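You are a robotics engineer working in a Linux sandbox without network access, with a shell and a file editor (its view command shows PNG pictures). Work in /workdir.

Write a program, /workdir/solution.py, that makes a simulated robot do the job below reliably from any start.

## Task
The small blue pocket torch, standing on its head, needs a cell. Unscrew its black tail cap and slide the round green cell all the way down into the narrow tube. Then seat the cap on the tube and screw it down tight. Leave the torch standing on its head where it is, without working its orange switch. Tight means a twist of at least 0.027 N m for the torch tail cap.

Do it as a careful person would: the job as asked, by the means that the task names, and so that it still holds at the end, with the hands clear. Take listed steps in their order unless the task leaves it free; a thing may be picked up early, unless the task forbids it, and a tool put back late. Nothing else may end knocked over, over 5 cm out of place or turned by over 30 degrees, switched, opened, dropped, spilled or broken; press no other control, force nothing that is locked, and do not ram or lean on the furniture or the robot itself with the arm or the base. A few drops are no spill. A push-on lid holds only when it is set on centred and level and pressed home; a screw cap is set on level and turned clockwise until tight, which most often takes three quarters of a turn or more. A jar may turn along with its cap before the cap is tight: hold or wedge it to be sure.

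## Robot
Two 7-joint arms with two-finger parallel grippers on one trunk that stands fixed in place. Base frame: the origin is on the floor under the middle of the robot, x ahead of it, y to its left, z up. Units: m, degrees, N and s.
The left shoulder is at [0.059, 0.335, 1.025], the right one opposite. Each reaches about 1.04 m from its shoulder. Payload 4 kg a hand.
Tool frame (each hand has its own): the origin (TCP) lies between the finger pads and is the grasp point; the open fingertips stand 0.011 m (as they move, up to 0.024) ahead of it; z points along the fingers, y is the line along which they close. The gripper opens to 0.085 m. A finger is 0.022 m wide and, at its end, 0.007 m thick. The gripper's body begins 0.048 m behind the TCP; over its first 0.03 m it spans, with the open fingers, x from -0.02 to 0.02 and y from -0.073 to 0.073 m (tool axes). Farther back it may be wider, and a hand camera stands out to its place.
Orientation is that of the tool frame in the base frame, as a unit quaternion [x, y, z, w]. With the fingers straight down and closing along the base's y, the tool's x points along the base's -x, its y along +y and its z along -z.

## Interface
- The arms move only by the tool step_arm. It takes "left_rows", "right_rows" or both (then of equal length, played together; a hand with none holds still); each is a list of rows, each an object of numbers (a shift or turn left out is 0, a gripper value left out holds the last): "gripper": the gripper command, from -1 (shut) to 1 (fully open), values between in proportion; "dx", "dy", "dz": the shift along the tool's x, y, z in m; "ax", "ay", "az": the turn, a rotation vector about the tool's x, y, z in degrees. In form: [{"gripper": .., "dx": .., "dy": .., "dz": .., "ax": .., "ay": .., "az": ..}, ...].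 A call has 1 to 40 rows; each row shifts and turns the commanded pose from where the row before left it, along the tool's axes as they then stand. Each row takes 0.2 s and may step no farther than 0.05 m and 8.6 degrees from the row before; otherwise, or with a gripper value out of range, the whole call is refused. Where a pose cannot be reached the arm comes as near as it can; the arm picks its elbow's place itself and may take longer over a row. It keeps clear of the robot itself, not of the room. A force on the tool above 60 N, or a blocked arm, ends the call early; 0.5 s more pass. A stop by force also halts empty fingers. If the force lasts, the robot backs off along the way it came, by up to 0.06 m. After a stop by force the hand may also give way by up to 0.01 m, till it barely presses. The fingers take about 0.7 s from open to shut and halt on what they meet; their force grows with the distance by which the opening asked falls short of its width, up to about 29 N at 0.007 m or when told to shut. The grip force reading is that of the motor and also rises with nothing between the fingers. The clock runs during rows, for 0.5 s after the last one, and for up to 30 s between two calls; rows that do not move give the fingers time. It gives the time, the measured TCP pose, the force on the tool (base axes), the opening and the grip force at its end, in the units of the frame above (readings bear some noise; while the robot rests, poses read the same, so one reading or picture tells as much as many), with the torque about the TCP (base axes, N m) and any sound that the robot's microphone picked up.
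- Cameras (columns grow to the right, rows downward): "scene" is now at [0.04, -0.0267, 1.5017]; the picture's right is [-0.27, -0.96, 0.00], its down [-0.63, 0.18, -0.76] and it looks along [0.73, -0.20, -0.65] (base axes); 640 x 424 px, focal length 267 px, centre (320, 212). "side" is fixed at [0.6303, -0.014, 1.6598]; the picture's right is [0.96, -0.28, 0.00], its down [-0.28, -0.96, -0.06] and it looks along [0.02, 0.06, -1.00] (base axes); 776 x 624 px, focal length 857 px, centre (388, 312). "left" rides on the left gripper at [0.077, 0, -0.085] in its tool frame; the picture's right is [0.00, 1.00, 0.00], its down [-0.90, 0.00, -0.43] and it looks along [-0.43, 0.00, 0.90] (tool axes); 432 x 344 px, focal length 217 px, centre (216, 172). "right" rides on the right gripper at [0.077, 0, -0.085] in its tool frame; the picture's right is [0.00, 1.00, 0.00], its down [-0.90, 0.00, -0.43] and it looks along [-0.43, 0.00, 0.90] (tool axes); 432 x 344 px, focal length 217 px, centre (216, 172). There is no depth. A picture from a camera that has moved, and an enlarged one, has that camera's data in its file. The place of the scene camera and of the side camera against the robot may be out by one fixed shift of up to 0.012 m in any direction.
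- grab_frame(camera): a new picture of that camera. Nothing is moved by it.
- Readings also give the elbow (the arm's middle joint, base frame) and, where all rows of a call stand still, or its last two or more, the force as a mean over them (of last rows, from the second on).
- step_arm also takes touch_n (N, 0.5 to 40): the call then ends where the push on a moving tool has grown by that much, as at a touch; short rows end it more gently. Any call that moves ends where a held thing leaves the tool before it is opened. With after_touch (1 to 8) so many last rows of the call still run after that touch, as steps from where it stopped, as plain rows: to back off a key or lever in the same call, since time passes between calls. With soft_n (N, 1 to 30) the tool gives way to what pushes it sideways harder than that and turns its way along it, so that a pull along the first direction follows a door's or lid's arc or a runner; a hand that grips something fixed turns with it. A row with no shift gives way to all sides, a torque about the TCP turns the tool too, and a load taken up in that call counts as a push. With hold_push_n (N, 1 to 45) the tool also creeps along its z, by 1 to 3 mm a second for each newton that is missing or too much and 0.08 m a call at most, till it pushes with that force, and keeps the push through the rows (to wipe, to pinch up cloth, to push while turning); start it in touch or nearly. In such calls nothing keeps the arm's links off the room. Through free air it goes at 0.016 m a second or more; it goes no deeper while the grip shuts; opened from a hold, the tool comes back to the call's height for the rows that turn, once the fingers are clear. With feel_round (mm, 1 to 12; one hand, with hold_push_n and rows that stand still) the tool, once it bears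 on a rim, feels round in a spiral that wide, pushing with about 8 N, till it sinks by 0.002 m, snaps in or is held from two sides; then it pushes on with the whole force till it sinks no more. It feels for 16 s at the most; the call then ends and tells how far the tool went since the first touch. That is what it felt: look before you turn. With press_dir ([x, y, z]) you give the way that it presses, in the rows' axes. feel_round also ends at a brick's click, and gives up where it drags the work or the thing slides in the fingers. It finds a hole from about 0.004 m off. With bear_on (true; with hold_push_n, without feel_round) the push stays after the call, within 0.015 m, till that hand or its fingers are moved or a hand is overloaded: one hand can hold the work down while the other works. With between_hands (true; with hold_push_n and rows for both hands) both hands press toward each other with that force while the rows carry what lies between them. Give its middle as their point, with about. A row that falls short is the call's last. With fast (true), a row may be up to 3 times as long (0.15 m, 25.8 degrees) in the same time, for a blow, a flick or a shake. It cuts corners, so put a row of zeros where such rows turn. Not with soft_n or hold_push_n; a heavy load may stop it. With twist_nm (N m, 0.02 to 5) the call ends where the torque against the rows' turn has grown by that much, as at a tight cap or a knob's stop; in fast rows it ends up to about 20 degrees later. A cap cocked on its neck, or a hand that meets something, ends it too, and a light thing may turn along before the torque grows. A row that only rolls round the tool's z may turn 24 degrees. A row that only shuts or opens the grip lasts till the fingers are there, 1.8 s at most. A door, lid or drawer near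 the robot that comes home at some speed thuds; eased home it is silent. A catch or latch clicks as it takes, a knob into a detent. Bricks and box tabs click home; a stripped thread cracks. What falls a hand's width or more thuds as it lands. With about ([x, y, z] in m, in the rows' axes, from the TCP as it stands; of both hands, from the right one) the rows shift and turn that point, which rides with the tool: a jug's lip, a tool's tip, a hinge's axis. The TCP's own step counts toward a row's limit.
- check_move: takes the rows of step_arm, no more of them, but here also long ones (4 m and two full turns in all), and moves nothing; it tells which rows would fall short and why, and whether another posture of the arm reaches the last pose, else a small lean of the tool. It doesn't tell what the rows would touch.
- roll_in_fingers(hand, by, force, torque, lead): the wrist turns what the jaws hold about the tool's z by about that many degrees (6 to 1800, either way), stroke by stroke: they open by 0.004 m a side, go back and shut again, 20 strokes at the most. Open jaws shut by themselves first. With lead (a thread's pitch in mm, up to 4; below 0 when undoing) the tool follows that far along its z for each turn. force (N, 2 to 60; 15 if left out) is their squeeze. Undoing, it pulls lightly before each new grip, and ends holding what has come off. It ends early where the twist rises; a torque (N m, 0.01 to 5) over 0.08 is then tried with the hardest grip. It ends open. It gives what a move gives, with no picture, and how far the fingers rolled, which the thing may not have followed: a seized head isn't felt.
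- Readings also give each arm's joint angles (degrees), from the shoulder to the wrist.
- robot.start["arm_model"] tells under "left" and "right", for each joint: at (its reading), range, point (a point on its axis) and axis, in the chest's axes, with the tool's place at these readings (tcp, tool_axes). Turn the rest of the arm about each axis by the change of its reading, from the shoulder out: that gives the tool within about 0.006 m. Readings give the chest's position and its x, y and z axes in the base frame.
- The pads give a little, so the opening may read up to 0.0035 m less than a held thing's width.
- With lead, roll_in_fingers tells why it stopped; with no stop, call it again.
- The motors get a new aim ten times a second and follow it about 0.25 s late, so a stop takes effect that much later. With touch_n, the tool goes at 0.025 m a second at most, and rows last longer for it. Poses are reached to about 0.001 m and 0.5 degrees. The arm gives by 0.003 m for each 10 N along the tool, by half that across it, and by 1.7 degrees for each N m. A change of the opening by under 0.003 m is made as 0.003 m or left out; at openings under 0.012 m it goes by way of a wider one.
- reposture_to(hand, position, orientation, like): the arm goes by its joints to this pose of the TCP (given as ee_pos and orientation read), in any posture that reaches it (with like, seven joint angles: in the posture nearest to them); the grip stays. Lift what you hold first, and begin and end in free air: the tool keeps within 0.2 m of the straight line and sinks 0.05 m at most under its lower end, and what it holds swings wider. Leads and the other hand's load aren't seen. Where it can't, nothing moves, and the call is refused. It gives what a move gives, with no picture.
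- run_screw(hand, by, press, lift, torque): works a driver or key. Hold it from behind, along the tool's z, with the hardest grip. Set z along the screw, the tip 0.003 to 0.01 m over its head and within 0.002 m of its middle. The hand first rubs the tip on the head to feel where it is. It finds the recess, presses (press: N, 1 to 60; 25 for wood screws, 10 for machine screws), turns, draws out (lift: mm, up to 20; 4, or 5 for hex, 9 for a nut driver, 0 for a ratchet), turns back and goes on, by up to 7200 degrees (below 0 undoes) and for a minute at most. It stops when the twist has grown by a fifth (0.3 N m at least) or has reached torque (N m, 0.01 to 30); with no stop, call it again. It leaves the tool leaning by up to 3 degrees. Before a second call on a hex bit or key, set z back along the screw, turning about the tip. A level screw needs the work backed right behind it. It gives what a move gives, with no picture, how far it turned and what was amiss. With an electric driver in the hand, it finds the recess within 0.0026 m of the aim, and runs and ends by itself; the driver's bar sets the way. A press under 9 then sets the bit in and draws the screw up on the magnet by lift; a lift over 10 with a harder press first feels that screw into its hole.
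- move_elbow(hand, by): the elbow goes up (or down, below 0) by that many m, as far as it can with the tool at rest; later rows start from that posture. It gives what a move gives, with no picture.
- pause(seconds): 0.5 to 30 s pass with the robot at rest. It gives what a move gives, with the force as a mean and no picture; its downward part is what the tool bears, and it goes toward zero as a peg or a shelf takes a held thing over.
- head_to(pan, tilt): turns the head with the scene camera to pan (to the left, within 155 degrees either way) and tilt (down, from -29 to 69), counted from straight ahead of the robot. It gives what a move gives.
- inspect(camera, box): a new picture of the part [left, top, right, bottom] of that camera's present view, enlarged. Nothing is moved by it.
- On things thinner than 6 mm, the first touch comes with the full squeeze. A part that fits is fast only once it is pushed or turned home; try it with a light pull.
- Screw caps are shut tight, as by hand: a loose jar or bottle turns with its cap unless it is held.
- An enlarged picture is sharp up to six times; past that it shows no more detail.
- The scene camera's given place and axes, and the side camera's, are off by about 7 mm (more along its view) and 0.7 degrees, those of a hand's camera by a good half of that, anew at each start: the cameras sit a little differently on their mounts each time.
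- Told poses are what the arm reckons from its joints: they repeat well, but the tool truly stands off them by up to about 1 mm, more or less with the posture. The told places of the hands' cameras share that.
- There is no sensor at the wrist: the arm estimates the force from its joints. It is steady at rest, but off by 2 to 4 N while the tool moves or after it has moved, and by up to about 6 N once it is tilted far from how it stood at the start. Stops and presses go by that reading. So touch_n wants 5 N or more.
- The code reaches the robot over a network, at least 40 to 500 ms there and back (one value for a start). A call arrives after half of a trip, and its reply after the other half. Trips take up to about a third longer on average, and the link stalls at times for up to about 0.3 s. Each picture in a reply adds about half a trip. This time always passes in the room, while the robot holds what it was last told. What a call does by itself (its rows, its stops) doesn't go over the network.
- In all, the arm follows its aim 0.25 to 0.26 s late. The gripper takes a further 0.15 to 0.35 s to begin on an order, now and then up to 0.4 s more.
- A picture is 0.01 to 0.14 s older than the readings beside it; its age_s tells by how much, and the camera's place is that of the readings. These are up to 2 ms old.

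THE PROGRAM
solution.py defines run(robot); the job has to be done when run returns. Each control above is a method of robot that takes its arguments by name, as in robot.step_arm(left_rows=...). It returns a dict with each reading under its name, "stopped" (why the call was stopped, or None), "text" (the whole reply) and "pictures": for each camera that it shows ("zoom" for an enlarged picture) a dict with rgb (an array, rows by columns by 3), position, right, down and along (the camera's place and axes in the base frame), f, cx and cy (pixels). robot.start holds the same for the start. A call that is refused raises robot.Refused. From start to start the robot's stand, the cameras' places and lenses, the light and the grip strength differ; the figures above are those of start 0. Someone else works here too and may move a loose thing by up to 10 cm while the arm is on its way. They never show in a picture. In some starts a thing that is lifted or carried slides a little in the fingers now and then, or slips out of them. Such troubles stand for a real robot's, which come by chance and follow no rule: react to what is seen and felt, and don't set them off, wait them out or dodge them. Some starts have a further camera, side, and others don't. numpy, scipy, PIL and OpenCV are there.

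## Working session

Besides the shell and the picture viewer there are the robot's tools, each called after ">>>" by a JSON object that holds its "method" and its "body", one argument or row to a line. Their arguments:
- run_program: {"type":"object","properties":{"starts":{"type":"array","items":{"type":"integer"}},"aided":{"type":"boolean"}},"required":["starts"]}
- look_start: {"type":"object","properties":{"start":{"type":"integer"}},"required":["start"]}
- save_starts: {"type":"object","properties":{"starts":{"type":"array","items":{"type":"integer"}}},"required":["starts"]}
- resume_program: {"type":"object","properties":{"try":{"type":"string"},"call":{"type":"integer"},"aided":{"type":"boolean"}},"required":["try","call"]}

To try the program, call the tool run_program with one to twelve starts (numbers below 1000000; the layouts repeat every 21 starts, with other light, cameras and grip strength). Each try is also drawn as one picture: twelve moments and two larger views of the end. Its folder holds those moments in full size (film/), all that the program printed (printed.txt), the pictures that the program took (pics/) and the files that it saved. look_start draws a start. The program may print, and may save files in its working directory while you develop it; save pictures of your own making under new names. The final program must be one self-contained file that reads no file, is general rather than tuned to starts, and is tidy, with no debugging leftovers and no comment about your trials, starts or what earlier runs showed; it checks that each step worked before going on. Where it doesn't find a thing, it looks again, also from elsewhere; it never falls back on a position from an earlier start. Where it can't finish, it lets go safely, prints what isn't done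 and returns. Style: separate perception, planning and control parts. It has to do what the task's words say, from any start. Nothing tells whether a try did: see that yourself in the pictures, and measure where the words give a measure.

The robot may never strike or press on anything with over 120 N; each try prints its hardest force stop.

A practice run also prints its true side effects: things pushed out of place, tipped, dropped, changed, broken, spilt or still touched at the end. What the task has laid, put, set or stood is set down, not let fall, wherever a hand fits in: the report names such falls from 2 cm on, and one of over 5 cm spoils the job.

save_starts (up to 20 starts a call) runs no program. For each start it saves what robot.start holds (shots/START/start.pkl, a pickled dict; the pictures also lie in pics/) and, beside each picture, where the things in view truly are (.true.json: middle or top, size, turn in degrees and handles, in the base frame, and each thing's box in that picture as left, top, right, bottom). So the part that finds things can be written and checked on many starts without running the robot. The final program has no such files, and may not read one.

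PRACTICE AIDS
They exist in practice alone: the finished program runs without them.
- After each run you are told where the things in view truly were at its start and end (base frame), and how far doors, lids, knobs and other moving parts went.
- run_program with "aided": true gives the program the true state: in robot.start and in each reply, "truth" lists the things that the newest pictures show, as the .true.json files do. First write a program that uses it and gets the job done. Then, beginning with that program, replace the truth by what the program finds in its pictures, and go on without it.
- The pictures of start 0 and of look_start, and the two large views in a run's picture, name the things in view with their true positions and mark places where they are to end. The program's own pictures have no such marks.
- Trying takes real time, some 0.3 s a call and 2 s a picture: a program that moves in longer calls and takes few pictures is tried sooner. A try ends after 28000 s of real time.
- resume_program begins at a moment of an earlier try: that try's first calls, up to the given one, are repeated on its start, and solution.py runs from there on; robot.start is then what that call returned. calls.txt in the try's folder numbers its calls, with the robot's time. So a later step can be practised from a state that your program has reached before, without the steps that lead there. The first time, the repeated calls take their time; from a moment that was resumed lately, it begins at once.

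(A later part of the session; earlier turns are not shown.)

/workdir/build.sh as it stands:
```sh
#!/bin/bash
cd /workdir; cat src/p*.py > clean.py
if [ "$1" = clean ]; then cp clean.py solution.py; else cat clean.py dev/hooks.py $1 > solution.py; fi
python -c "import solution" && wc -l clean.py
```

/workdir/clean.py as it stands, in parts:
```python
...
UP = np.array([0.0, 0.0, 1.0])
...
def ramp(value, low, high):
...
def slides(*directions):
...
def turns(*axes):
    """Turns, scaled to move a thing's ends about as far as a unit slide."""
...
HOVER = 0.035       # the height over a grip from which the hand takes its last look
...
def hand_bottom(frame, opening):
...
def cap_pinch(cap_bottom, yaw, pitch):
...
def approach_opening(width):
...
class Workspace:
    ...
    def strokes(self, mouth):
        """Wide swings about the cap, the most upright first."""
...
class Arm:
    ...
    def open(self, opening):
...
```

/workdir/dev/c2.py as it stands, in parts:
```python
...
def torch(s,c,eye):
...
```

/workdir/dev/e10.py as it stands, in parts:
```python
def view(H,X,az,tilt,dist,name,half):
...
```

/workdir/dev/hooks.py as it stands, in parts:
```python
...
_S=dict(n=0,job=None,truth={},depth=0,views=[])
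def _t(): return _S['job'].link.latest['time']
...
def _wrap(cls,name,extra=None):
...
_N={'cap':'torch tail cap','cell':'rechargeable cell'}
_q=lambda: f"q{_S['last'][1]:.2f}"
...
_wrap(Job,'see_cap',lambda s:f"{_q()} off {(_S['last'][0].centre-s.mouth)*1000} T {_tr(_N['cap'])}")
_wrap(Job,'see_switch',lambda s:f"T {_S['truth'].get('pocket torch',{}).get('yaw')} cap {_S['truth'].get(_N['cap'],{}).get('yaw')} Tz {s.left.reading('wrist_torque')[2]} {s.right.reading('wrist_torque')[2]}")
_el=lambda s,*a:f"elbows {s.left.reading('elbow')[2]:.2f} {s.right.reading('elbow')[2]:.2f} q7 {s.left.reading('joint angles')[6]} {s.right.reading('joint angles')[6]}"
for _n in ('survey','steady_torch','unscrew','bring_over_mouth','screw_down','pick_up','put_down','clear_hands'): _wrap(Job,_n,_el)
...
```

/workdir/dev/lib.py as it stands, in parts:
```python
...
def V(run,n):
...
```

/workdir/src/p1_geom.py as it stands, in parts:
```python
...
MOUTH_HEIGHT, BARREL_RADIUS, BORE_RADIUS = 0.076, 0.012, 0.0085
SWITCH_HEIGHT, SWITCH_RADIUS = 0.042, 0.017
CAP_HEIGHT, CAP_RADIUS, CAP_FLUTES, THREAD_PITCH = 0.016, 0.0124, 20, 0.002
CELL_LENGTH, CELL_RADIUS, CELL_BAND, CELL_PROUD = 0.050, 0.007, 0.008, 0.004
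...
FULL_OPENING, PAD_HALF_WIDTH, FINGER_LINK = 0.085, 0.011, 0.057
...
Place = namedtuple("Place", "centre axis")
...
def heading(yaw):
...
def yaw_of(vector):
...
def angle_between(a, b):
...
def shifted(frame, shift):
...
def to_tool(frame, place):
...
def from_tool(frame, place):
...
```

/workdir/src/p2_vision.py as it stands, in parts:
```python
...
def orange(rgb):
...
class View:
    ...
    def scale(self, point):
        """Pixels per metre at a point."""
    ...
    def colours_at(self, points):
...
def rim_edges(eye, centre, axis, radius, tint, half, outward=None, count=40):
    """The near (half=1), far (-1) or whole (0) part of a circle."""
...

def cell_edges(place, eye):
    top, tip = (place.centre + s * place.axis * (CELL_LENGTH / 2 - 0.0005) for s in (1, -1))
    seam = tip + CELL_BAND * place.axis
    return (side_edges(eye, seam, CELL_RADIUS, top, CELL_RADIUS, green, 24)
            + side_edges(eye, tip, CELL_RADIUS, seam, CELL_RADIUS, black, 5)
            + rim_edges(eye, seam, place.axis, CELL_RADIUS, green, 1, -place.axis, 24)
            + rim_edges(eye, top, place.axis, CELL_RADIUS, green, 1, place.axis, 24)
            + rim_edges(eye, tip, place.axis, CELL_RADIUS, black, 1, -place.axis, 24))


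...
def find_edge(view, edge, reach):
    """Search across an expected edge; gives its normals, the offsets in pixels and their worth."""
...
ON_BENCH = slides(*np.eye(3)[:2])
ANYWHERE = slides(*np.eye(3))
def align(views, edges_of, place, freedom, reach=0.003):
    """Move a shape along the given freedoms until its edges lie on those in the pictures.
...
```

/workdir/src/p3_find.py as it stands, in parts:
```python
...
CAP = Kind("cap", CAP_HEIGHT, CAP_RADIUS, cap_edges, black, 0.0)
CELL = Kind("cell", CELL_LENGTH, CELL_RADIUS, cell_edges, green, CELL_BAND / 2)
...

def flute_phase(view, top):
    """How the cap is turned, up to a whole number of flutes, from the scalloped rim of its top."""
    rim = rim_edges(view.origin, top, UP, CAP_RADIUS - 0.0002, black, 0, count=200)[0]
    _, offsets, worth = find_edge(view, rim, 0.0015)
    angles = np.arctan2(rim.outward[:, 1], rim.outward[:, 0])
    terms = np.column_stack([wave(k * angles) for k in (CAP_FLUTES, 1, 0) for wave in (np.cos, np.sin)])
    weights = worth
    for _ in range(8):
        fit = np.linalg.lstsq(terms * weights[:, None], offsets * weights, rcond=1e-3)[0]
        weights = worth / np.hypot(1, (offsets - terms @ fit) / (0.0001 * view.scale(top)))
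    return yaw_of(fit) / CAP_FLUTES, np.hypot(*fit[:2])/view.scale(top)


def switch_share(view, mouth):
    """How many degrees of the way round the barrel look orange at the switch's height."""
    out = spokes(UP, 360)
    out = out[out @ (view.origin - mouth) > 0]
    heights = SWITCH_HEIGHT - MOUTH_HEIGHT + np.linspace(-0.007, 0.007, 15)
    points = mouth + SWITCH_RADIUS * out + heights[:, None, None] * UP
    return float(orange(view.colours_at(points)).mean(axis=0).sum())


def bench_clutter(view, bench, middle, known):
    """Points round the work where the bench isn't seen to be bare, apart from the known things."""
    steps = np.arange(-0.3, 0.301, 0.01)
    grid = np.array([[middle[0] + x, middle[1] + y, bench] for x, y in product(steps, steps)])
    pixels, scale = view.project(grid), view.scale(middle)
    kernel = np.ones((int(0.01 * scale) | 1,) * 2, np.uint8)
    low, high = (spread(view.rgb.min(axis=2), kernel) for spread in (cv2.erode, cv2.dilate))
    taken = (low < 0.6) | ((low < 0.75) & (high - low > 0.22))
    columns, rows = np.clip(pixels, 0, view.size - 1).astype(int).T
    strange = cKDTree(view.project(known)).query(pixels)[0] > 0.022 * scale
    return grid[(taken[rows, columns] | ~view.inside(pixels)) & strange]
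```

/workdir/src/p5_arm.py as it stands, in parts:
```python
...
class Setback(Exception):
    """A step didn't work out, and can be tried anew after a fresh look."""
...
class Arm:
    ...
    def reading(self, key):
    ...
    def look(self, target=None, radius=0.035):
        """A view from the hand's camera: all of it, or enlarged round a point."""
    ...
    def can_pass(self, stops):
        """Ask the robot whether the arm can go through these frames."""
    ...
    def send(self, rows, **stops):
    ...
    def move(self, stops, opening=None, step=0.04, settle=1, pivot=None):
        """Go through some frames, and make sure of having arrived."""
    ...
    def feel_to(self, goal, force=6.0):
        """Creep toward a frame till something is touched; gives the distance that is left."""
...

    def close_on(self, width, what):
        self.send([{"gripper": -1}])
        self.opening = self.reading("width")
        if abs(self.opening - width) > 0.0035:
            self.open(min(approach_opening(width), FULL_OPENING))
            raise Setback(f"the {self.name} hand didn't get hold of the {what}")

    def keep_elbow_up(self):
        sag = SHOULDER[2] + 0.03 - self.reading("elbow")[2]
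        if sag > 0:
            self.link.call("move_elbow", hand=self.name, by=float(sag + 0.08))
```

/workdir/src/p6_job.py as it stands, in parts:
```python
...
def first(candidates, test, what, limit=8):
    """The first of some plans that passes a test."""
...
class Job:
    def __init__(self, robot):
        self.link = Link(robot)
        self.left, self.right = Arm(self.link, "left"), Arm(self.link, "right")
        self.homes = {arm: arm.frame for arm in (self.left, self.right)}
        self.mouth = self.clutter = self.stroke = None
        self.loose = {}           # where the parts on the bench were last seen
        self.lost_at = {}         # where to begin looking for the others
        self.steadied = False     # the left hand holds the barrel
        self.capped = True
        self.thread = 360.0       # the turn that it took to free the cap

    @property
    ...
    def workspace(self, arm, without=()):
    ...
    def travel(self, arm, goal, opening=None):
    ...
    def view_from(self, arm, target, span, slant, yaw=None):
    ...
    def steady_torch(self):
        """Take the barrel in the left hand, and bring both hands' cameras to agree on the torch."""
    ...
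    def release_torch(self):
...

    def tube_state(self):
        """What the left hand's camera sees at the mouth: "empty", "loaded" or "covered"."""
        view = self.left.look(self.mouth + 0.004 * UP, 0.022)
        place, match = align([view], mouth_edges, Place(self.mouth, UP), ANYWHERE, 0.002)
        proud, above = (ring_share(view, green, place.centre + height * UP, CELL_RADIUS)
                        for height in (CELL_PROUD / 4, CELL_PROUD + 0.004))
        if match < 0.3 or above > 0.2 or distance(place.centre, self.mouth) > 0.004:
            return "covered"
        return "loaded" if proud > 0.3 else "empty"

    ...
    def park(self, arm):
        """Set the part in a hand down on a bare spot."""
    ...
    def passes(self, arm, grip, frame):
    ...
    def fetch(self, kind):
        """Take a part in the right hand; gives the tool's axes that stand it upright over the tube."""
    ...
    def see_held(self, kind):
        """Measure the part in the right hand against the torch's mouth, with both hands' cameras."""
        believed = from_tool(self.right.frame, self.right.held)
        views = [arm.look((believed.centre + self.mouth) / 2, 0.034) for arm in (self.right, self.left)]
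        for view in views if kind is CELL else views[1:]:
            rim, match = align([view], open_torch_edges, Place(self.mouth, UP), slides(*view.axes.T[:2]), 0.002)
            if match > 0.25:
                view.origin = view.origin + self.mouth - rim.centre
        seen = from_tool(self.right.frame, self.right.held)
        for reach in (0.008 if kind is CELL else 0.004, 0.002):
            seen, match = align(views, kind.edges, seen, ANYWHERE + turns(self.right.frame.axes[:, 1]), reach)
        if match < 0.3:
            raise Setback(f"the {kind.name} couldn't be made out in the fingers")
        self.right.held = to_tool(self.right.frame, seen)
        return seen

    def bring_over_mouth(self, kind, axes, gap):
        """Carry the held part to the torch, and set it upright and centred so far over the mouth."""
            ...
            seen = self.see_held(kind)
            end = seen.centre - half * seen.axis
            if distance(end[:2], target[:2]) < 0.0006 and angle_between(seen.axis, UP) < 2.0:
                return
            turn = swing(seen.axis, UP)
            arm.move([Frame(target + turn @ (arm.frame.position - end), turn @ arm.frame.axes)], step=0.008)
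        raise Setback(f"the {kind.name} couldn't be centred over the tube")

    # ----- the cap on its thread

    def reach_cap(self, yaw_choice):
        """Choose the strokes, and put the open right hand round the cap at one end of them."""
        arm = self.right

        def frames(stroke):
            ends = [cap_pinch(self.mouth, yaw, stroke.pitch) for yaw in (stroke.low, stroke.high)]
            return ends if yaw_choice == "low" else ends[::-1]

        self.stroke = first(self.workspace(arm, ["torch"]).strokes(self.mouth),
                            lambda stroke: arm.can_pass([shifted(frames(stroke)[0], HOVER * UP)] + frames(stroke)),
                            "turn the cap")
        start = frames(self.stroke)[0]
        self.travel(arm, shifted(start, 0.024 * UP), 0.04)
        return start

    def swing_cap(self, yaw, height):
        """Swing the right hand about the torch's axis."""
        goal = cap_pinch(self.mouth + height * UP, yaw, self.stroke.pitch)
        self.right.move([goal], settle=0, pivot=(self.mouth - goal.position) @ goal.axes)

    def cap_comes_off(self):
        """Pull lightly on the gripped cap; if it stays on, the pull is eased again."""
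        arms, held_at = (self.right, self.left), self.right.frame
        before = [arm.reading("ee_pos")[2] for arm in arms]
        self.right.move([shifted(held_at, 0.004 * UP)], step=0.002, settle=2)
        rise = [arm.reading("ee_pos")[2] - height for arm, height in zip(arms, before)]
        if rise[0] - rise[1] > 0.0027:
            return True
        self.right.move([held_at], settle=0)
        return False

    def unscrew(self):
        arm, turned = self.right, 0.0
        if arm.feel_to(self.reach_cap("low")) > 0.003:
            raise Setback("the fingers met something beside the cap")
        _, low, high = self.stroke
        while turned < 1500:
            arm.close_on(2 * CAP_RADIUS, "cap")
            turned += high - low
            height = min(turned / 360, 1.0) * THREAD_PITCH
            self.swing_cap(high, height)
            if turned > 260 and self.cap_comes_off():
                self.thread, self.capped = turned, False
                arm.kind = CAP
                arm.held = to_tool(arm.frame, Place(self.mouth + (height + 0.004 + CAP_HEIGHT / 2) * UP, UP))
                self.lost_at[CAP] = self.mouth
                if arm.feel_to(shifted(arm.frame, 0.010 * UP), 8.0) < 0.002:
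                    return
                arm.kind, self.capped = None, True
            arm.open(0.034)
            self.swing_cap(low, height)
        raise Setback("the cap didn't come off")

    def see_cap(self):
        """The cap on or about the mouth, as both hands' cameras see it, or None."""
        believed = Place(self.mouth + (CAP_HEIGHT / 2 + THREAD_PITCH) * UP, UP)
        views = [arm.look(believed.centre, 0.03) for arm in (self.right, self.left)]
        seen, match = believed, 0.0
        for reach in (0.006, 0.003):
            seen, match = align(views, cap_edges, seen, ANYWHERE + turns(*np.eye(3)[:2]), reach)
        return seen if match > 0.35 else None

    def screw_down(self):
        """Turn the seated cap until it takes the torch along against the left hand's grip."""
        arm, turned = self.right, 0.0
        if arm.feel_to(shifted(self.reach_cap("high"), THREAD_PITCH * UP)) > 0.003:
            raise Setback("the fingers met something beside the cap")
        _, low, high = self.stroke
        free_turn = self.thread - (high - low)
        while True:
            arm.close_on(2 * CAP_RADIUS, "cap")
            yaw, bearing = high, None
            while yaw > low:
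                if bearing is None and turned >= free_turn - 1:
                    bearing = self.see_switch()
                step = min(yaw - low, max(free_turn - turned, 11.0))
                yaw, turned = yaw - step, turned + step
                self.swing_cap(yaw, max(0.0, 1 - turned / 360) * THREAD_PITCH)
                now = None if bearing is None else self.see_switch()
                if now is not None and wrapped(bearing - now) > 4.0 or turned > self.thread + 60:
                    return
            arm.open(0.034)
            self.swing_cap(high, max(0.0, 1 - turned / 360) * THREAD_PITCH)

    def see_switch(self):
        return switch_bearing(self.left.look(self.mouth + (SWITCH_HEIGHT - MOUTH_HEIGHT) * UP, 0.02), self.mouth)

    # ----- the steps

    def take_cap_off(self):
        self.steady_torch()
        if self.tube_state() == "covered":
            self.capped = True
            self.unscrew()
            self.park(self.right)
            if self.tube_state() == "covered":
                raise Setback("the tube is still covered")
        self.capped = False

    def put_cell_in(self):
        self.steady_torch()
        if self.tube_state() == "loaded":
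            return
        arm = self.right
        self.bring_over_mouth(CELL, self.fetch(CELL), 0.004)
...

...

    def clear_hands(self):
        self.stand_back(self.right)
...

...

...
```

View /workdir/viz/m.png

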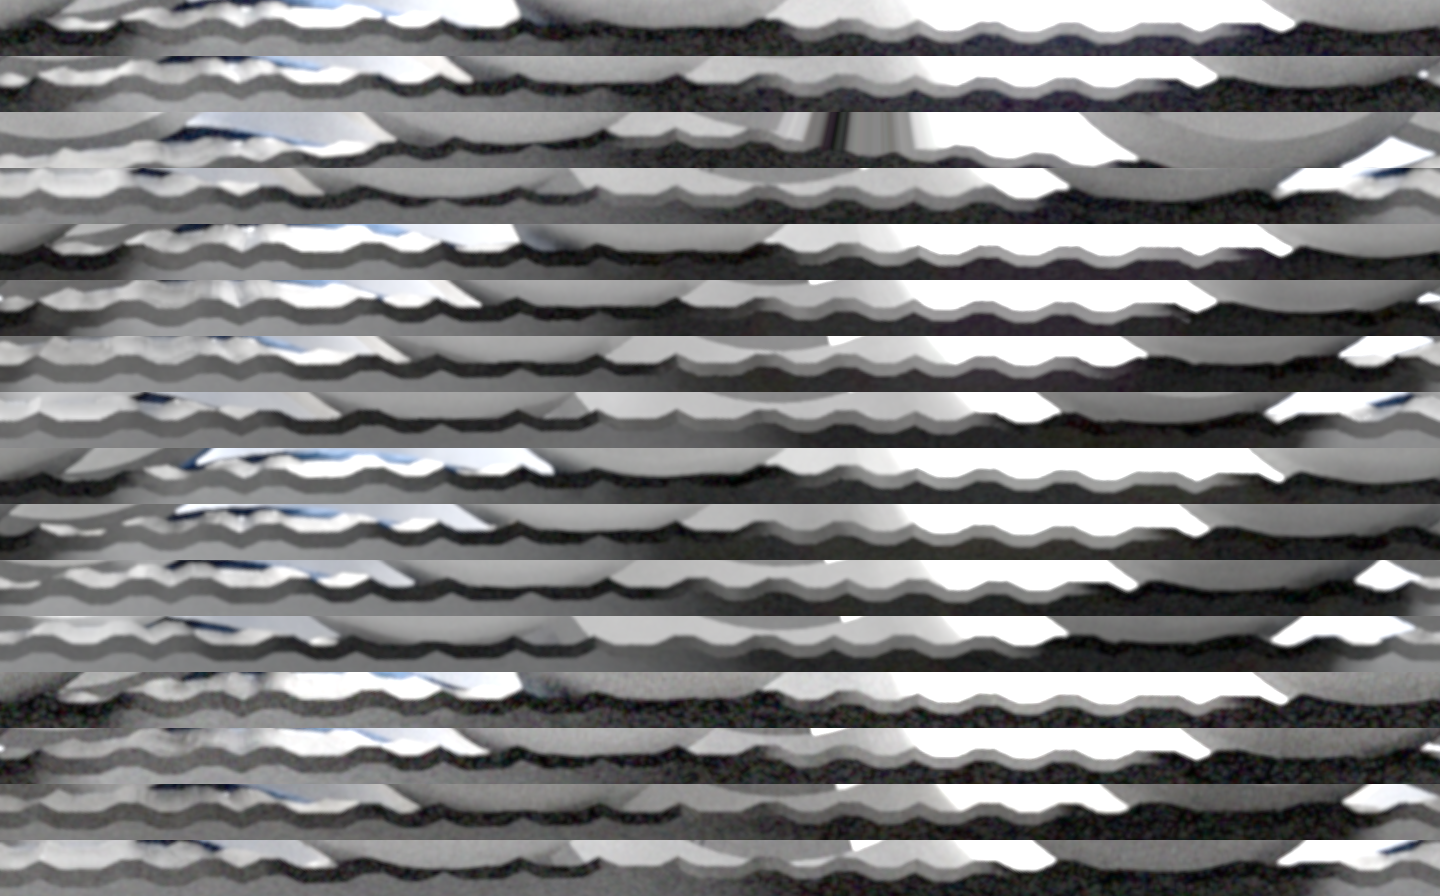

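```bash
cd /workdir; python - <<'E'
s=open('src/p3_find.py').read()
old=s[s.index("def flute_phase"):s.index("def bench_clutter")]
new='''def flute_phase(view, top):
    """The turn of the cap, in flutes, as a unit complex number; read from the rim of its top."""
    place = Place(top, UP)
    for freedom, reach in ((ON_BENCH, 0.004), (ANYWHERE, 0.0015)):
        place, _ = align([view], cap_top_edges, place, freedom, reach)
    rim = cap_top_edges(place, view.origin)[0]
    _, offsets, worth = find_edge(view, rim, 0.0006)
    ripple = offsets - np.mean([np.roll(offsets, k) for k in range(-4, 5)], axis=0)
    waves = (rim.outward[:, 0] + 1j * rim.outward[:, 1]) ** CAP_FLUTES
    limit = 0.0002 * view.scale(top)
    total = np.sum(worth * np.clip(ripple, -limit, limit) * waves)
    return total / limit / 180


def switch_trace(view, mouth):
    """How orange the barrel looks at the switch's height, degree by degree round its near side."""
    out = np.array([heading(yaw_of(view.origin - mouth) + turn) for turn in range(-90, 91)])
    heights = SWITCH_HEIGHT - MOUTH_HEIGHT + np.linspace(-0.007, 0.007, 15)
    return orange(view.colours_at(mouth + SWITCH_RADIUS * out + heights[:, None, None] * UP)).mean(axis=0)


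'''
open('src/p3_find.py','w').write(s.replace(old,new))
s=open('src/p2_vision.py').read()
s=s.replace('''def cell_edges(place, eye):''','''def cap_top_edges(place, eye):
    return rim_edges(eye, place.centre, place.axis, CAP_RADIUS - 0.0004, black, 0, count=9 * CAP_FLUTES)


def cell_edges(place, eye):''')
open('src/p2_vision.py','w').write(s)
E
cd dev; cat > d2.py <<'E'
from lib import *
for s in (3,1,2,6):
  r=f'019_start{s}'; ns=[int(l.split()[3]) for l in open(f'../runs/{r}/log.txt') if l.startswith('STEP')]
  vs=[V(r,n) for n in ns]; out=[]
  for v in vs:
    z=flute_phase(v,v.d['mouth']+0.016*UP); y=v.d['truth']['torch tail cap']['yaw']
    out.append(f"{(np.degrees(np.angle(z))/20-y+9)%18-9:.1f}/{abs(z):.2f}")
  print(s,*out)
  tr=[switch_trace(V(r,n+1),vs[0].d['mouth']) for n in ns]
  print('  ',*[f"{np.abs(t-tr[0]).sum():.1f}({v.d['truth']['pocket torch']['yaw']+90:.0f})" for t,v in zip(tr,vs)])
E
python d2.py
```

```text
3 -1.3/0.12 -3.3/0.17 -2.5/0.19 -4.2/0.17 -3.9/0.13 -5.0/0.19 -4.9/0.19 -2.4/0.14 -2.1/0.15 -2.2/0.14 -2.8/0.16 -2.7/0.16 -3.9/0.16 -4.1/0.13
   0.0(0) 0.6(0) 0.4(0) 1.6(-1) 3.0(-1) 3.8(-1) 2.3(-1) 1.4(0) 3.3(-8) 6.7(-18) 7.2(-22) 8.2(-22) 9.3(-24) 10.9(-24)
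1 -1.6/0.13 -2.6/0.19 -2.5/0.19 -4.5/0.16 -3.9/0.20 -5.2/0.18 -4.8/0.17 -2.2/0.13 -2.2/0.14 -2.7/0.13 -2.9/0.16 -3.2/0.16 -3.4/0.19 -3.9/0.16
   0.0(0) 0.6(0) 1.8(-1) 3.9(-1) 2.6(-1) 0.7(-1) 1.5(-1) 0.3(0) 3.4(-8) 9.2(-18) 10.7(-23) 9.7(-23) 9.4(-23) 9.3(-24)
2 -2.7/0.13 -4.9/0.16 -3.9/0.10 -1.8/0.20 -2.5/0.18 -2.9/0.22 -3.6/0.19 -1.2/0.09 -2.4/0.12 -2.4/0.05 -2.5/0.12 -5.4/0.11 -3.0/0.20 -3.9/0.18
   0.0(0) 0.1(0) 0.7(-1) 1.3(-8) 4.7(-18) 8.5(-22) 7.9(-21) 7.9(-21) 9.5(-23) 10.5(-23) 11.5(-23) 10.8(-23) 9.5(-24) 9.5(-24)
6 -2.2/0.12 -3.6/0.15 -2.3/0.17 -3.6/0.22 -4.4/0.20 -5.4/0.22 -5.3/0.17 -2.1/0.09 -2.0/0.14 -1.9/0.10 -2.7/0.11 -1.9/0.14 -3.3/0.14 -5.8/0.14
   0.0(0) 0.6(0) 0.3(0) 1.5(0) 2.9(0) 2.8(0) 2.2(0) 1.7(0) 2.5(-8) 6.4(-18) 7.9(-21) 8.7(-22) 9.5(-24) 11.2(-24)
```

```bash
cd /workdir/dev; cat > d2.py <<'E'
from lib import *
def org(rgb):
    r,g,b=np.moveaxis(rgb,-1,0); return ramp((r-b)/(r+b+0.02),0.08,0.25)
def tr(view,mouth):
    out = np.array([heading(yaw_of(view.origin - mouth) + turn) for turn in range(-90, 91)])
    heights = SWITCH_HEIGHT - MOUTH_HEIGHT + np.linspace(-0.007, 0.007, 15)
    w=org(view.colours_at(mouth + SWITCH_RADIUS * out + heights[:, None, None] * UP))
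    p=np.sort(w,axis=0)[-5:].mean(0)
    on=np.nonzero(p>0.5)[0]
    return on[0] if len(on) else -1, p.sum()
for s in (3,1,2,6):
  r=f'019_start{s}'; ns=[int(l.split()[3]) for l in open(f'../runs/{r}/log.txt') if l.startswith('STEP')]
  vs=[V(r,n+1) for n in ns]
  print('  ',*["%d/%.1f"%tr(v,v.d['mouth'])+f"({v.d['truth']['pocket torch']['yaw']+90:.0f})" for v in vs])
E
python d2.py
```

```text
   129/6.1(0) 131/3.8(0) 129/3.6(0) 134/3.9(-1) 136/7.3(-1) 139/8.5(-1) 133/5.8(-1) 130/6.2(0) 126/12.2(-8) 118/17.5(-18) 116/19.0(-22) 116/24.2(-22) 117/21.6(-24) 120/24.3(-24)
   130/6.0(0) 134/3.5(0) 135/5.1(-1) 138/7.9(-1) 136/6.0(-1) 131/5.7(-1) 127/4.7(-1) 130/10.2(0) 128/13.2(-8) 122/20.8(-18) 119/22.8(-23) 118/22.0(-23) 116/21.2(-23) 115/20.8(-24)
   129/5.2(0) 129/5.6(0) 133/2.5(-1) 126/6.5(-9) 118/14.9(-18) 120/20.7(-22) 118/19.4(-21) 117/18.8(-21) 114/19.3(-23) 110/17.4(-23) 109/18.2(-23) 112/19.2(-23) 114/20.9(-24) 115/24.1(-24)
   129/5.6(0) 130/5.5(0) 129/4.9(0) 127/4.1(0) 121/4.1(0) 121/9.6(0) 126/12.0(0) 127/4.3(0) 123/11.5(-8) 118/17.9(-18) 116/19.9(-21) 117/25.0(-22) 117/23.0(-24) 120/25.2(-24)
```

```bash
cd /workdir/dev; cat > d2.py <<'E'
from lib import *
def org(rgb):
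    r,g,b=np.moveaxis(rgb,-1,0); return ramp((r-b)/(r+b+0.02),0.12,0.25)
for s in (3,1,2,6):
  r=f'019_start{s}'; ns=[int(l.split()[3]) for l in open(f'../runs/{r}/log.txt') if l.startswith('STEP')]
  vs=[V(r,n+1) for n in ns]
  for f in (org,orange):
    print('  ',*["%.1f"%(f(v.rgb).sum()/v.scale(v.d['mouth']-0.034*UP)**2*1e6)+f"({v.d['truth']['pocket torch']['yaw']+90:.0f})" for v in vs])
E
python d2.py
```

```text
   12.4(0) 11.3(0) 11.5(0) 11.7(-1) 11.9(-1) 10.5(-1) 10.4(-1) 12.4(0) 17.9(-8) 31.3(-18) 36.2(-22) 38.9(-22) 41.4(-24) 41.8(-24)
   10.5(0) 9.8(0) 9.9(0) 10.0(-1) 10.1(-1) 8.9(-1) 9.0(-1) 10.7(0) 16.1(-8) 29.9(-18) 33.2(-22) 36.8(-22) 39.6(-24) 40.0(-24)
   12.4(0) 12.9(0) 11.9(-1) 12.5(-1) 11.6(-1) 11.6(-1) 11.9(-1) 13.9(0) 17.8(-8) 32.4(-18) 39.9(-23) 39.9(-23) 40.9(-23) 41.9(-24)
   10.3(0) 11.3(0) 10.2(-1) 10.7(-1) 10.0(-1) 9.9(-1) 10.2(-1) 11.9(0) 16.3(-8) 31.0(-18) 38.0(-23) 38.4(-23) 38.6(-23) 39.8(-24)
   10.8(0) 13.1(0) 11.2(-1) 19.9(-9) 31.3(-18) 36.7(-22) 36.7(-21) 37.3(-21) 40.6(-23) 40.7(-23) 42.0(-23) 42.0(-23) 43.2(-24) 44.0(-24)
   9.0(0) 11.4(0) 9.5(-1) 18.2(-9) 29.5(-18) 35.0(-22) 35.0(-21) 35.8(-21) 38.9(-23) 37.6(-23) 40.7(-23) 40.4(-23) 41.0(-24) 41.7(-24)
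   12.3(0) 12.0(0) 11.3(0) 11.3(0) 12.9(0) 14.7(0) 14.7(0) 12.1(0) 21.0(-8) 32.3(-18) 38.0(-21) 42.0(-22) 43.5(-24) 43.9(-24)
   10.5(0) 10.5(0) 10.0(0) 9.5(0) 10.9(0) 12.2(0) 12.0(0) 9.5(0) 19.2(-8) 30.5(-18) 35.9(-21) 40.1(-22) 41.1(-24) 41.5(-24)
```

```bash
cd /workdir; python - <<'E'
s=open('src/p3_find.py').read()
old=s[s.index("def flute_phase"):s.index("def bench_clutter")]
new='''def flute_wave(view, top):
    """The ripple of the rim of the cap's top; its phase goes once round for each flute that passes."""
    place = Place(top, UP)
    for freedom, reach in ((ON_BENCH, 0.004), (ANYWHERE, 0.0015)):
        place, _ = align([view], cap_top_edges, place, freedom, reach)
    rim = cap_top_edges(place, view.origin)[0]
    _, offsets, worth = find_edge(view, rim, 0.0006)
    ripple = offsets - np.mean([np.roll(offsets, k) for k in range(-4, 5)], axis=0)
    waves = (rim.outward[:, 0] + 1j * rim.outward[:, 1]) ** CAP_FLUTES
    return np.mean(worth * np.clip(ripple / (0.0002 * view.scale(top)), -1, 1) * waves)


def switch_area(view, switch):
    """How much of the orange switch shows beside the pads, in square millimetres."""
    return 1e6 * float(orange(view.rgb).sum()) / view.scale(switch) ** 2


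'''
open('src/p3_find.py','w').write(s.replace(old,new))

s=open('src/p5_arm.py').read()
old=s[s.index("    def close_on"):s.index("    def keep_elbow_up")]
new='''    def close_on(self, width, what, lightly=False):
        self.send([{"gripper": 2 * (width - 0.002) / FULL_OPENING - 1 if lightly else -1}])
        self.opening = self.reading("width")
        if abs(self.opening - width) > (0.0012 if lightly else 0.0035):
            self.open(min(approach_opening(width), FULL_OPENING))
            raise Setback(f"the {self.name} hand didn't get hold of the {what}")

'''
open('src/p5_arm.py','w').write(s.replace(old,new))

s=open('src/p6_job.py').read()
old=s[s.index("    # ----- the cap on its thread"):s.index("    def clear_hands")]
new='''    # ----- the cap on its thread

    def reach_cap(self, undoing, shift=0.0):
        """Choose the strokes, and put the open right hand round the cap where they begin."""
        arm = self.right

        def ends(stroke):
            yaws = (stroke.low, stroke.high) if undoing else (stroke.high, stroke.low)
            return [cap_pinch(self.mouth + shift, yaw, stroke.pitch) for yaw in yaws]

        self.stroke = first(self.workspace(arm, ["torch"]).strokes(self.mouth),
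                            lambda stroke: arm.can_pass([shifted(ends(stroke)[0], HOVER * UP)] + ends(stroke)),
                            "turn the cap")
        start = ends(self.stroke)[0]
        self.travel(arm, shifted(start, 0.024 * UP), 0.04)
        if arm.feel_to(start) > 0.003:
            raise Setback("the fingers met something beside the cap")

    def swing_cap(self, yaw):
        """Swing the right hand about the torch's axis, at the height that the cap has on its thread."""
        goal = cap_pinch(self.mouth + self.cap_lift(), yaw, self.stroke.pitch)
        self.right.move([goal], settle=0, pivot=(self.mouth - goal.position) @ goal.axes)

    def cap_lift(self):
        return np.clip(self.undone / 360, 0, 1) * THREAD_PITCH * UP

    def cap_comes_off(self):
        """Pull lightly on the gripped cap; if it stays on, the pull is eased again."""
        arms, held_at = (self.right, self.left), self.right.frame
        before = [arm.reading("ee_pos")[2] for arm in arms]
        self.right.move([shifted(held_at, 0.004 * UP)], step=0.002, settle=2)
        rise = [arm.reading("ee_pos")[2] - height for arm, height in zip(arms, before)]
        if rise[0] - rise[1] > 0.0027:
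            return True
        self.right.move([held_at], settle=0)
        return False

    def unscrew(self):
        """Turn the cap stroke by stroke until it lifts off, and keep it in the hand."""
        arm = self.right
        self.reach_cap(True, self.cap_lift())
        _, low, high = self.stroke
        for _ in range(900 // (high - low)):
            arm.close_on(2 * CAP_RADIUS, "cap")
            self.undone += high - low
            self.swing_cap(high)
            held = to_tool(arm.frame, Place(self.mouth + self.cap_lift() + CAP_HEIGHT / 2 * UP, UP))
            if self.undone > 250 and self.cap_comes_off():
                self.take_up_cap(held)
                return
            arm.open(0.034)
            self.swing_cap(low)
        raise Setback("the cap didn't come off")

    def take_up_cap(self, held):
        arm = self.right
        arm.kind, arm.held, self.capped, self.lost_at[CAP] = CAP, held, False, self.mouth
        if arm.feel_to(shifted(arm.frame, 0.012 * UP), 8.0) > 0.002:
            arm.kind, self.capped = None, True
            raise Setback("the cap still hung on the tube")

    def see_cap(self):
        """The cap on or about the mouth, as both hands' cameras see it, or None."""
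        seen = Place(self.mouth + CAP_HEIGHT / 2 * UP + self.cap_lift(), UP)
        views = [arm.look(seen.centre - 0.008 * UP, 0.034) for arm in (self.right, self.left)]
        self.anchor(views[1], body_edges)
        for reach in (0.006, 0.003):
            seen, match = align(views, cap_edges, seen, ANYWHERE + turns(*np.eye(3)[:2]), reach)
        return seen if match > 0.35 else None

    def seat_cap(self):
        """Fetch the cap, and set it level on the mouth."""
        arm = self.right
        self.bring_over_mouth(CAP, self.fetch(CAP), CELL_PROUD + 0.003)
        bottom = from_tool(arm.frame, arm.held).centre[2] - CAP_HEIGHT / 2
        if arm.feel_to(shifted(arm.frame, (self.mouth[2] + THREAD_PITCH / 2 - bottom) * UP), 5.0) > 0.003:
            raise Setback("the cap caught above its seat")
        arm.open(0.04)
        self.capped, self.undone = True, 360.0
        arm.move([shifted(arm.frame, 0.024 * UP)], step=0.02)

    def cap_sits_true(self, cap, play):
        off = cap.centre - self.mouth - CAP_HEIGHT / 2 * UP
        return np.hypot(*off[:2]) < 0.003 and off[2] < play and angle_between(cap.axis, UP) < 7

    def see_turn(self):
        """How the gripped cap is turned, and how much shows of the torch's switch."""
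        top, switch = self.mouth + CAP_HEIGHT * UP, self.mouth + (SWITCH_HEIGHT - MOUTH_HEIGHT) * UP
        return (flute_wave(self.right.look(top, 0.02), top + self.cap_lift()),
                switch_area(self.left.look(switch, 0.02), switch))

    def tighten(self, low, high):
        """One stroke in steps of half a flute; tells whether the cap stayed behind or turned the torch."""
        wave, switch = self.see_turn()
        yaws, stayed = np.linspace(high, low, round((high - low) * CAP_FLUTES / 180) + 1), 0
        for before, yaw in zip(yaws, yaws[1:]):
            self.undone -= before - yaw
            self.swing_cap(yaw)
            last, (wave, area) = wave, self.see_turn()
            stayed = stayed + 1 if (wave * np.conj(last)).real > 0.002 else 0
            if stayed == 2 or abs(area - switch) > 5:
                return True
        return False

    def screw_down(self):
        """Turn the cap until it is tight; the light grip slips at several times the twist asked for."""
        arm = self.right
        self.reach_cap(False, self.cap_lift())
        _, low, high = self.stroke
        while self.undone > -400:
            arm.close_on(2 * CAP_RADIUS, "cap", lightly=True)
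            if self.undone - (high - low) > 50:
                self.undone -= high - low
                self.swing_cap(low)
            elif self.tighten(low, high):
                self.undone = 0.0
                break
            arm.open(0.034)
            self.swing_cap(high)
        arm.open(0.04)
        arm.move([shifted(arm.frame, 0.024 * UP)], step=0.02)
        return self.undone == 0.0

    # ----- the steps

    def take_cap_off(self):
        self.steady_torch()
        if self.tube_state() == "covered":
            self.capped = True
            self.unscrew()
            self.park(self.right)
            if self.tube_state() == "covered":
                raise Setback("the tube is still covered")
        self.capped = False

    def put_cell_in(self):
        self.steady_torch()
        state = self.tube_state()
        if state == "loaded":
            return
        if state == "covered":
            self.release_torch()
            raise Setback("something lies on the tube")
        arm = self.right
        self.bring_over_mouth(CELL, self.fetch(CELL), 0.004)
        tip = from_tool(arm.frame, arm.held).centre[2] - CELL_LENGTH / 2
        depth = min(hand_bottom(arm.frame, arm.opening) - self.mouth[2] - 0.0015,
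                    tip - (self.mouth[2] + CELL_PROUD - CELL_LENGTH))
        if tip - depth + arm.feel_to(shifted(arm.frame, -depth * UP)) > self.mouth[2] - 0.015:
            raise Setback("the cell caught on the tube")
        arm.open(0.028)
        arm.move([shifted(arm.frame, HOVER * UP)], step=0.02)
        if self.tube_state() != "loaded":
            raise Setback("the cell didn't slide all the way down")

    def put_cap_on(self):
        self.steady_torch()
        if self.tube_state() != "covered":
            self.capped = False
            self.seat_cap()
        else:
            self.undone = self.undone if self.capped else 360.0
            self.capped = True
            self.view_from(self.right, self.mouth, 0.16, 10, yaw=45)
        cap = self.see_cap()
        if cap is None:
            self.release_torch()
            raise Setback("the cap isn't on the tube")
        if not self.cap_sits_true(cap, THREAD_PITCH + 0.0015):
            self.reach_cap(False, cap.centre - self.mouth - CAP_HEIGHT / 2 * UP)
            self.right.close_on(2 * CAP_RADIUS, "cap")
            self.take_up_cap(to_tool(self.right.frame, cap))
            raise Setback("the cap sat askew")
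        tight = self.screw_down()
        cap = self.see_cap()
        if not (tight and cap and self.cap_sits_true(cap, 0.0012)):
            self.undone = 0.0
            self.unscrew()
            raise Setback("the cap didn't run down its thread")

'''
s=s.replace(old,new)
s=s.replace("""        self.thread = 360.0       # the turn that it took to free the cap
""","""        self.undone = 0.0         # how far the cap is reckoned to be turned from tight
""")
old=s[s.index("        for view in views if kind is CELL"):s.index("        seen = from_tool(self.right.frame, self.right.held)\n        for reach")]
s=s.replace(old,"""        for view in views if kind is CELL else views[1:]:
            self.anchor(view, open_torch_edges)
""")
s=s.replace('''    def tube_state(self):''','''    def anchor(self, view, edges_of):
        """Shift a view so that the torch shows in it just where it is believed to be."""
        seen, match = align([view], edges_of, Place(self.mouth, UP), slides(*view.axes.T[:2]), 0.002)
        if match > 0.25:
            view.origin = view.origin + self.mouth - seen.centre

    def tube_state(self):''')
open('src/p6_job.py','w').write(s)

s=open('dev/hooks.py').read()
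old=s[s.index("_wrap(Job,'see_switch'"):s.index("_el=lambda")]
s=s.replace(old,"""_st=Job.see_turn
def _see_turn(s):
    w,a=_st(s); print(f"{_t():6.1f}   turn undone {s.undone:.0f} ph {np.degrees(np.angle(w))/20:.1f}/{abs(w):.2f} area {a:.1f} w {s.right.reading('width')} T {_S['truth'].get('pocket torch',{}).get('yaw')} cap {_S['truth'].get(_N['cap'],{}).get('yaw')} v{_S['n']}"); return w,a
Job.see_turn=_see_turn
_wrap(Job,'anchor',lambda s,v,e:f"{_q()} {(_S['last'][0].centre-s.mouth)*1000}")
""")
open('dev/hooks.py','w').write(s)
E
./build.sh
```

```text
1444 clean.py
```

>>> {"method": "run_program", "body": {
  "starts": [3,4],
  "aided": true
}}

```text
start 3: the program ran to its end; ended at 409 s after 322 calls; force stops 0; side effects: pocket torch was pushed out of place; picture: runs/020_start3/film.png
truly, at the start (base frame, m): pocket torch middle [0.73, 0.1, 0.798], turned -90.0 degrees; rechargeable cell middle [0.71, -0.05, 0.767], turned 90.0 degrees; pocket torch tube top [0.73, 0.1, 0.79], turned -90.0 degrees; torch tail cap middle [0.73, 0.1, 0.844], turned -90.0 degrees; pocket torch switch middle [0.715, 0.1, 0.802], slid to -0.0 (shut 0.0, open 0.006)
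truly, at the end (base frame, m): pocket torch middle [0.7, 0.16, 0.798], turned -84.0 degrees; rechargeable cell middle [0.7, 0.159, 0.815], turned 158.0 degrees; pocket torch tube top [0.7, 0.16, 0.79], turned -84.0 degrees; torch tail cap middle [0.713, 0.032, 0.768], turned -74.0 degrees; pocket torch switch middle [0.685, 0.159, 0.802], slid to -0.0 (shut 0.0, open 0.006); stylus middle [0.87, -0.301, 0.764], turned 75.0 degrees; sponge middle [0.72, 0.7, 0.776]; torch reflector middle [0.961, -0.157, 0.777], turned -58.0 degrees; black lamp wire middle [0.989, -0.137, 0.782]; rechargeable cell middle [0.905, 0.592, 0.771], turned -91.0 degrees; red clip jaw middle [0.98, -0.079, 0.767], turned to -0.0 degrees (shut 0.0, open 14.0); yellow lamp wire middle [0.995, -0.147, 0.779]; red lamp wire middle [0.998, -0.15, 0.781]; cell tester middle [0.96, 0.455, 0.776], turned -90.0 degrees; phone middle [0.951, 0.036, 0.764], turned -78.0 degrees; volume knob middle [0.908, 0.114, 0.771], turned to 70.0 degrees (shut 0.0, open 270.0)
truly, parts that move: pocket torch switch slides from 0 (shut) to 6 (open) mm: -0 at the start, -0 to -0 on the way, -0 at the end; volume knob turns from 0 (shut) to 270 (open) degrees: 70 at the start, 70 to 70 on the way, 70 at the end; bass knob turns from -135 (shut) to 135 (open) degrees: -0 at the start, -0 to -0 on the way, -0 at the end; treble knob turns from -135 (shut) to 135 (open) degrees: 50 at the start, 50 to 50 on the way, 50 at the end; red clip jaw turns from 0 (shut) to 14 (open) degrees: -0 at the start, -0 to -0 on the way, -0 at the end; small black clip jaw turns from 0 (shut) to 14 (open) degrees: -0 at the start, -0 to -0 on the way, -0 at the end; cell tester sliding contact slides from 0 (shut) to 12 (open) mm: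 0 at the start, 0 to 0 on the way, 0 at the end
14 setbacks; Not done: put the cell in, screw the cap on.

start 4: the program ran to its end; ended at 293 s after 305 calls; force stops 0; side effects: none; picture: runs/020_start4/film.png
truly, at the start (base frame, m): pocket torch middle [0.68, 0.1, 0.798], turned -90.0 degrees; rechargeable cell middle [0.66, -0.05, 0.767], turned 90.0 degrees; pocket torch tube top [0.68, 0.1, 0.79], turned -90.0 degrees; torch tail cap middle [0.68, 0.1, 0.844], turned -90.0 degrees; pocket torch switch middle [0.665, 0.1, 0.802], slid to -0.0 (shut 0.0, open 0.006); stylus middle [0.82, -0.301, 0.764], turned 75.0 degrees
truly, at the end (base frame, m): pocket torch middle [0.68, 0.1, 0.798], turned -89.0 degrees; rechargeable cell middle [0.68, 0.098, 0.815], turned 152.0 degrees; pocket torch tube top [0.68, 0.1, 0.79], turned -89.0 degrees; torch tail cap middle [0.66, 0.031, 0.768], turned -20.0 degrees; pocket torch switch middle [0.665, 0.099, 0.802], slid to -0.0 (shut 0.0, open 0.006); stylus middle [0.82, -0.301, 0.764], turned 75.0 degrees; torch reflector middle [0.911, -0.157, 0.777], turned -58.0 degrees; treble knob middle [0.849, 0.152, 0.771], turned to 50.0 degrees (shut -135.0, open 135.0); cell tester middle [0.91, 0.455, 0.776], turned -90.0 degrees; bass knob middle [0.854, 0.133, 0.771], turned to -0.0 degrees (shut -135.0, open 135.0); black lamp wire middle [0.939, -0.137, 0.782]; red clip jaw middle [0.93, -0.079, 0.767], turned to -0.0 degrees (shut 0.0, open 14.0); sponge middle [0.67, 0.7, 0.776]; yellow lamp wire middle [0.945, -0.147, 0.779]; red clip middle [0.929, -0.079, 0.764], turned 164.0 degrees; red lamp wire middle [0.948, -0.15, 0.781]
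truly, parts that move: pocket torch switch slides from 0 (shut) to 6 (open) mm: -0 at the start, -0 to -0 on the way, -0 at the end; volume knob turns from 0 (shut) to 270 (open) degrees: 70 at the start, 70 to 70 on the way, 70 at the end; bass knob turns from -135 (shut) to 135 (open) degrees: -0 at the start, -0 to -0 on the way, -0 at the end; treble knob turns from -135 (shut) to 135 (open) degrees: 50 at the start, 50 to 50 on the way, 50 at the end; red clip jaw turns from 0 (shut) to 14 (open) degrees: -0 at the start, -0 to -0 on the way, -0 at the end; small black clip jaw turns from 0 (shut) to 14 (open) degrees: -0 at the start, -0 to -0 on the way, -0 at the end; cell tester sliding contact slides from 0 (shut) to 12 (open) mm: 0 at the start, 0 to 0 on the way, 0 at the end
15 setbacks; Not done: put the cell in, screw the cap on.
```

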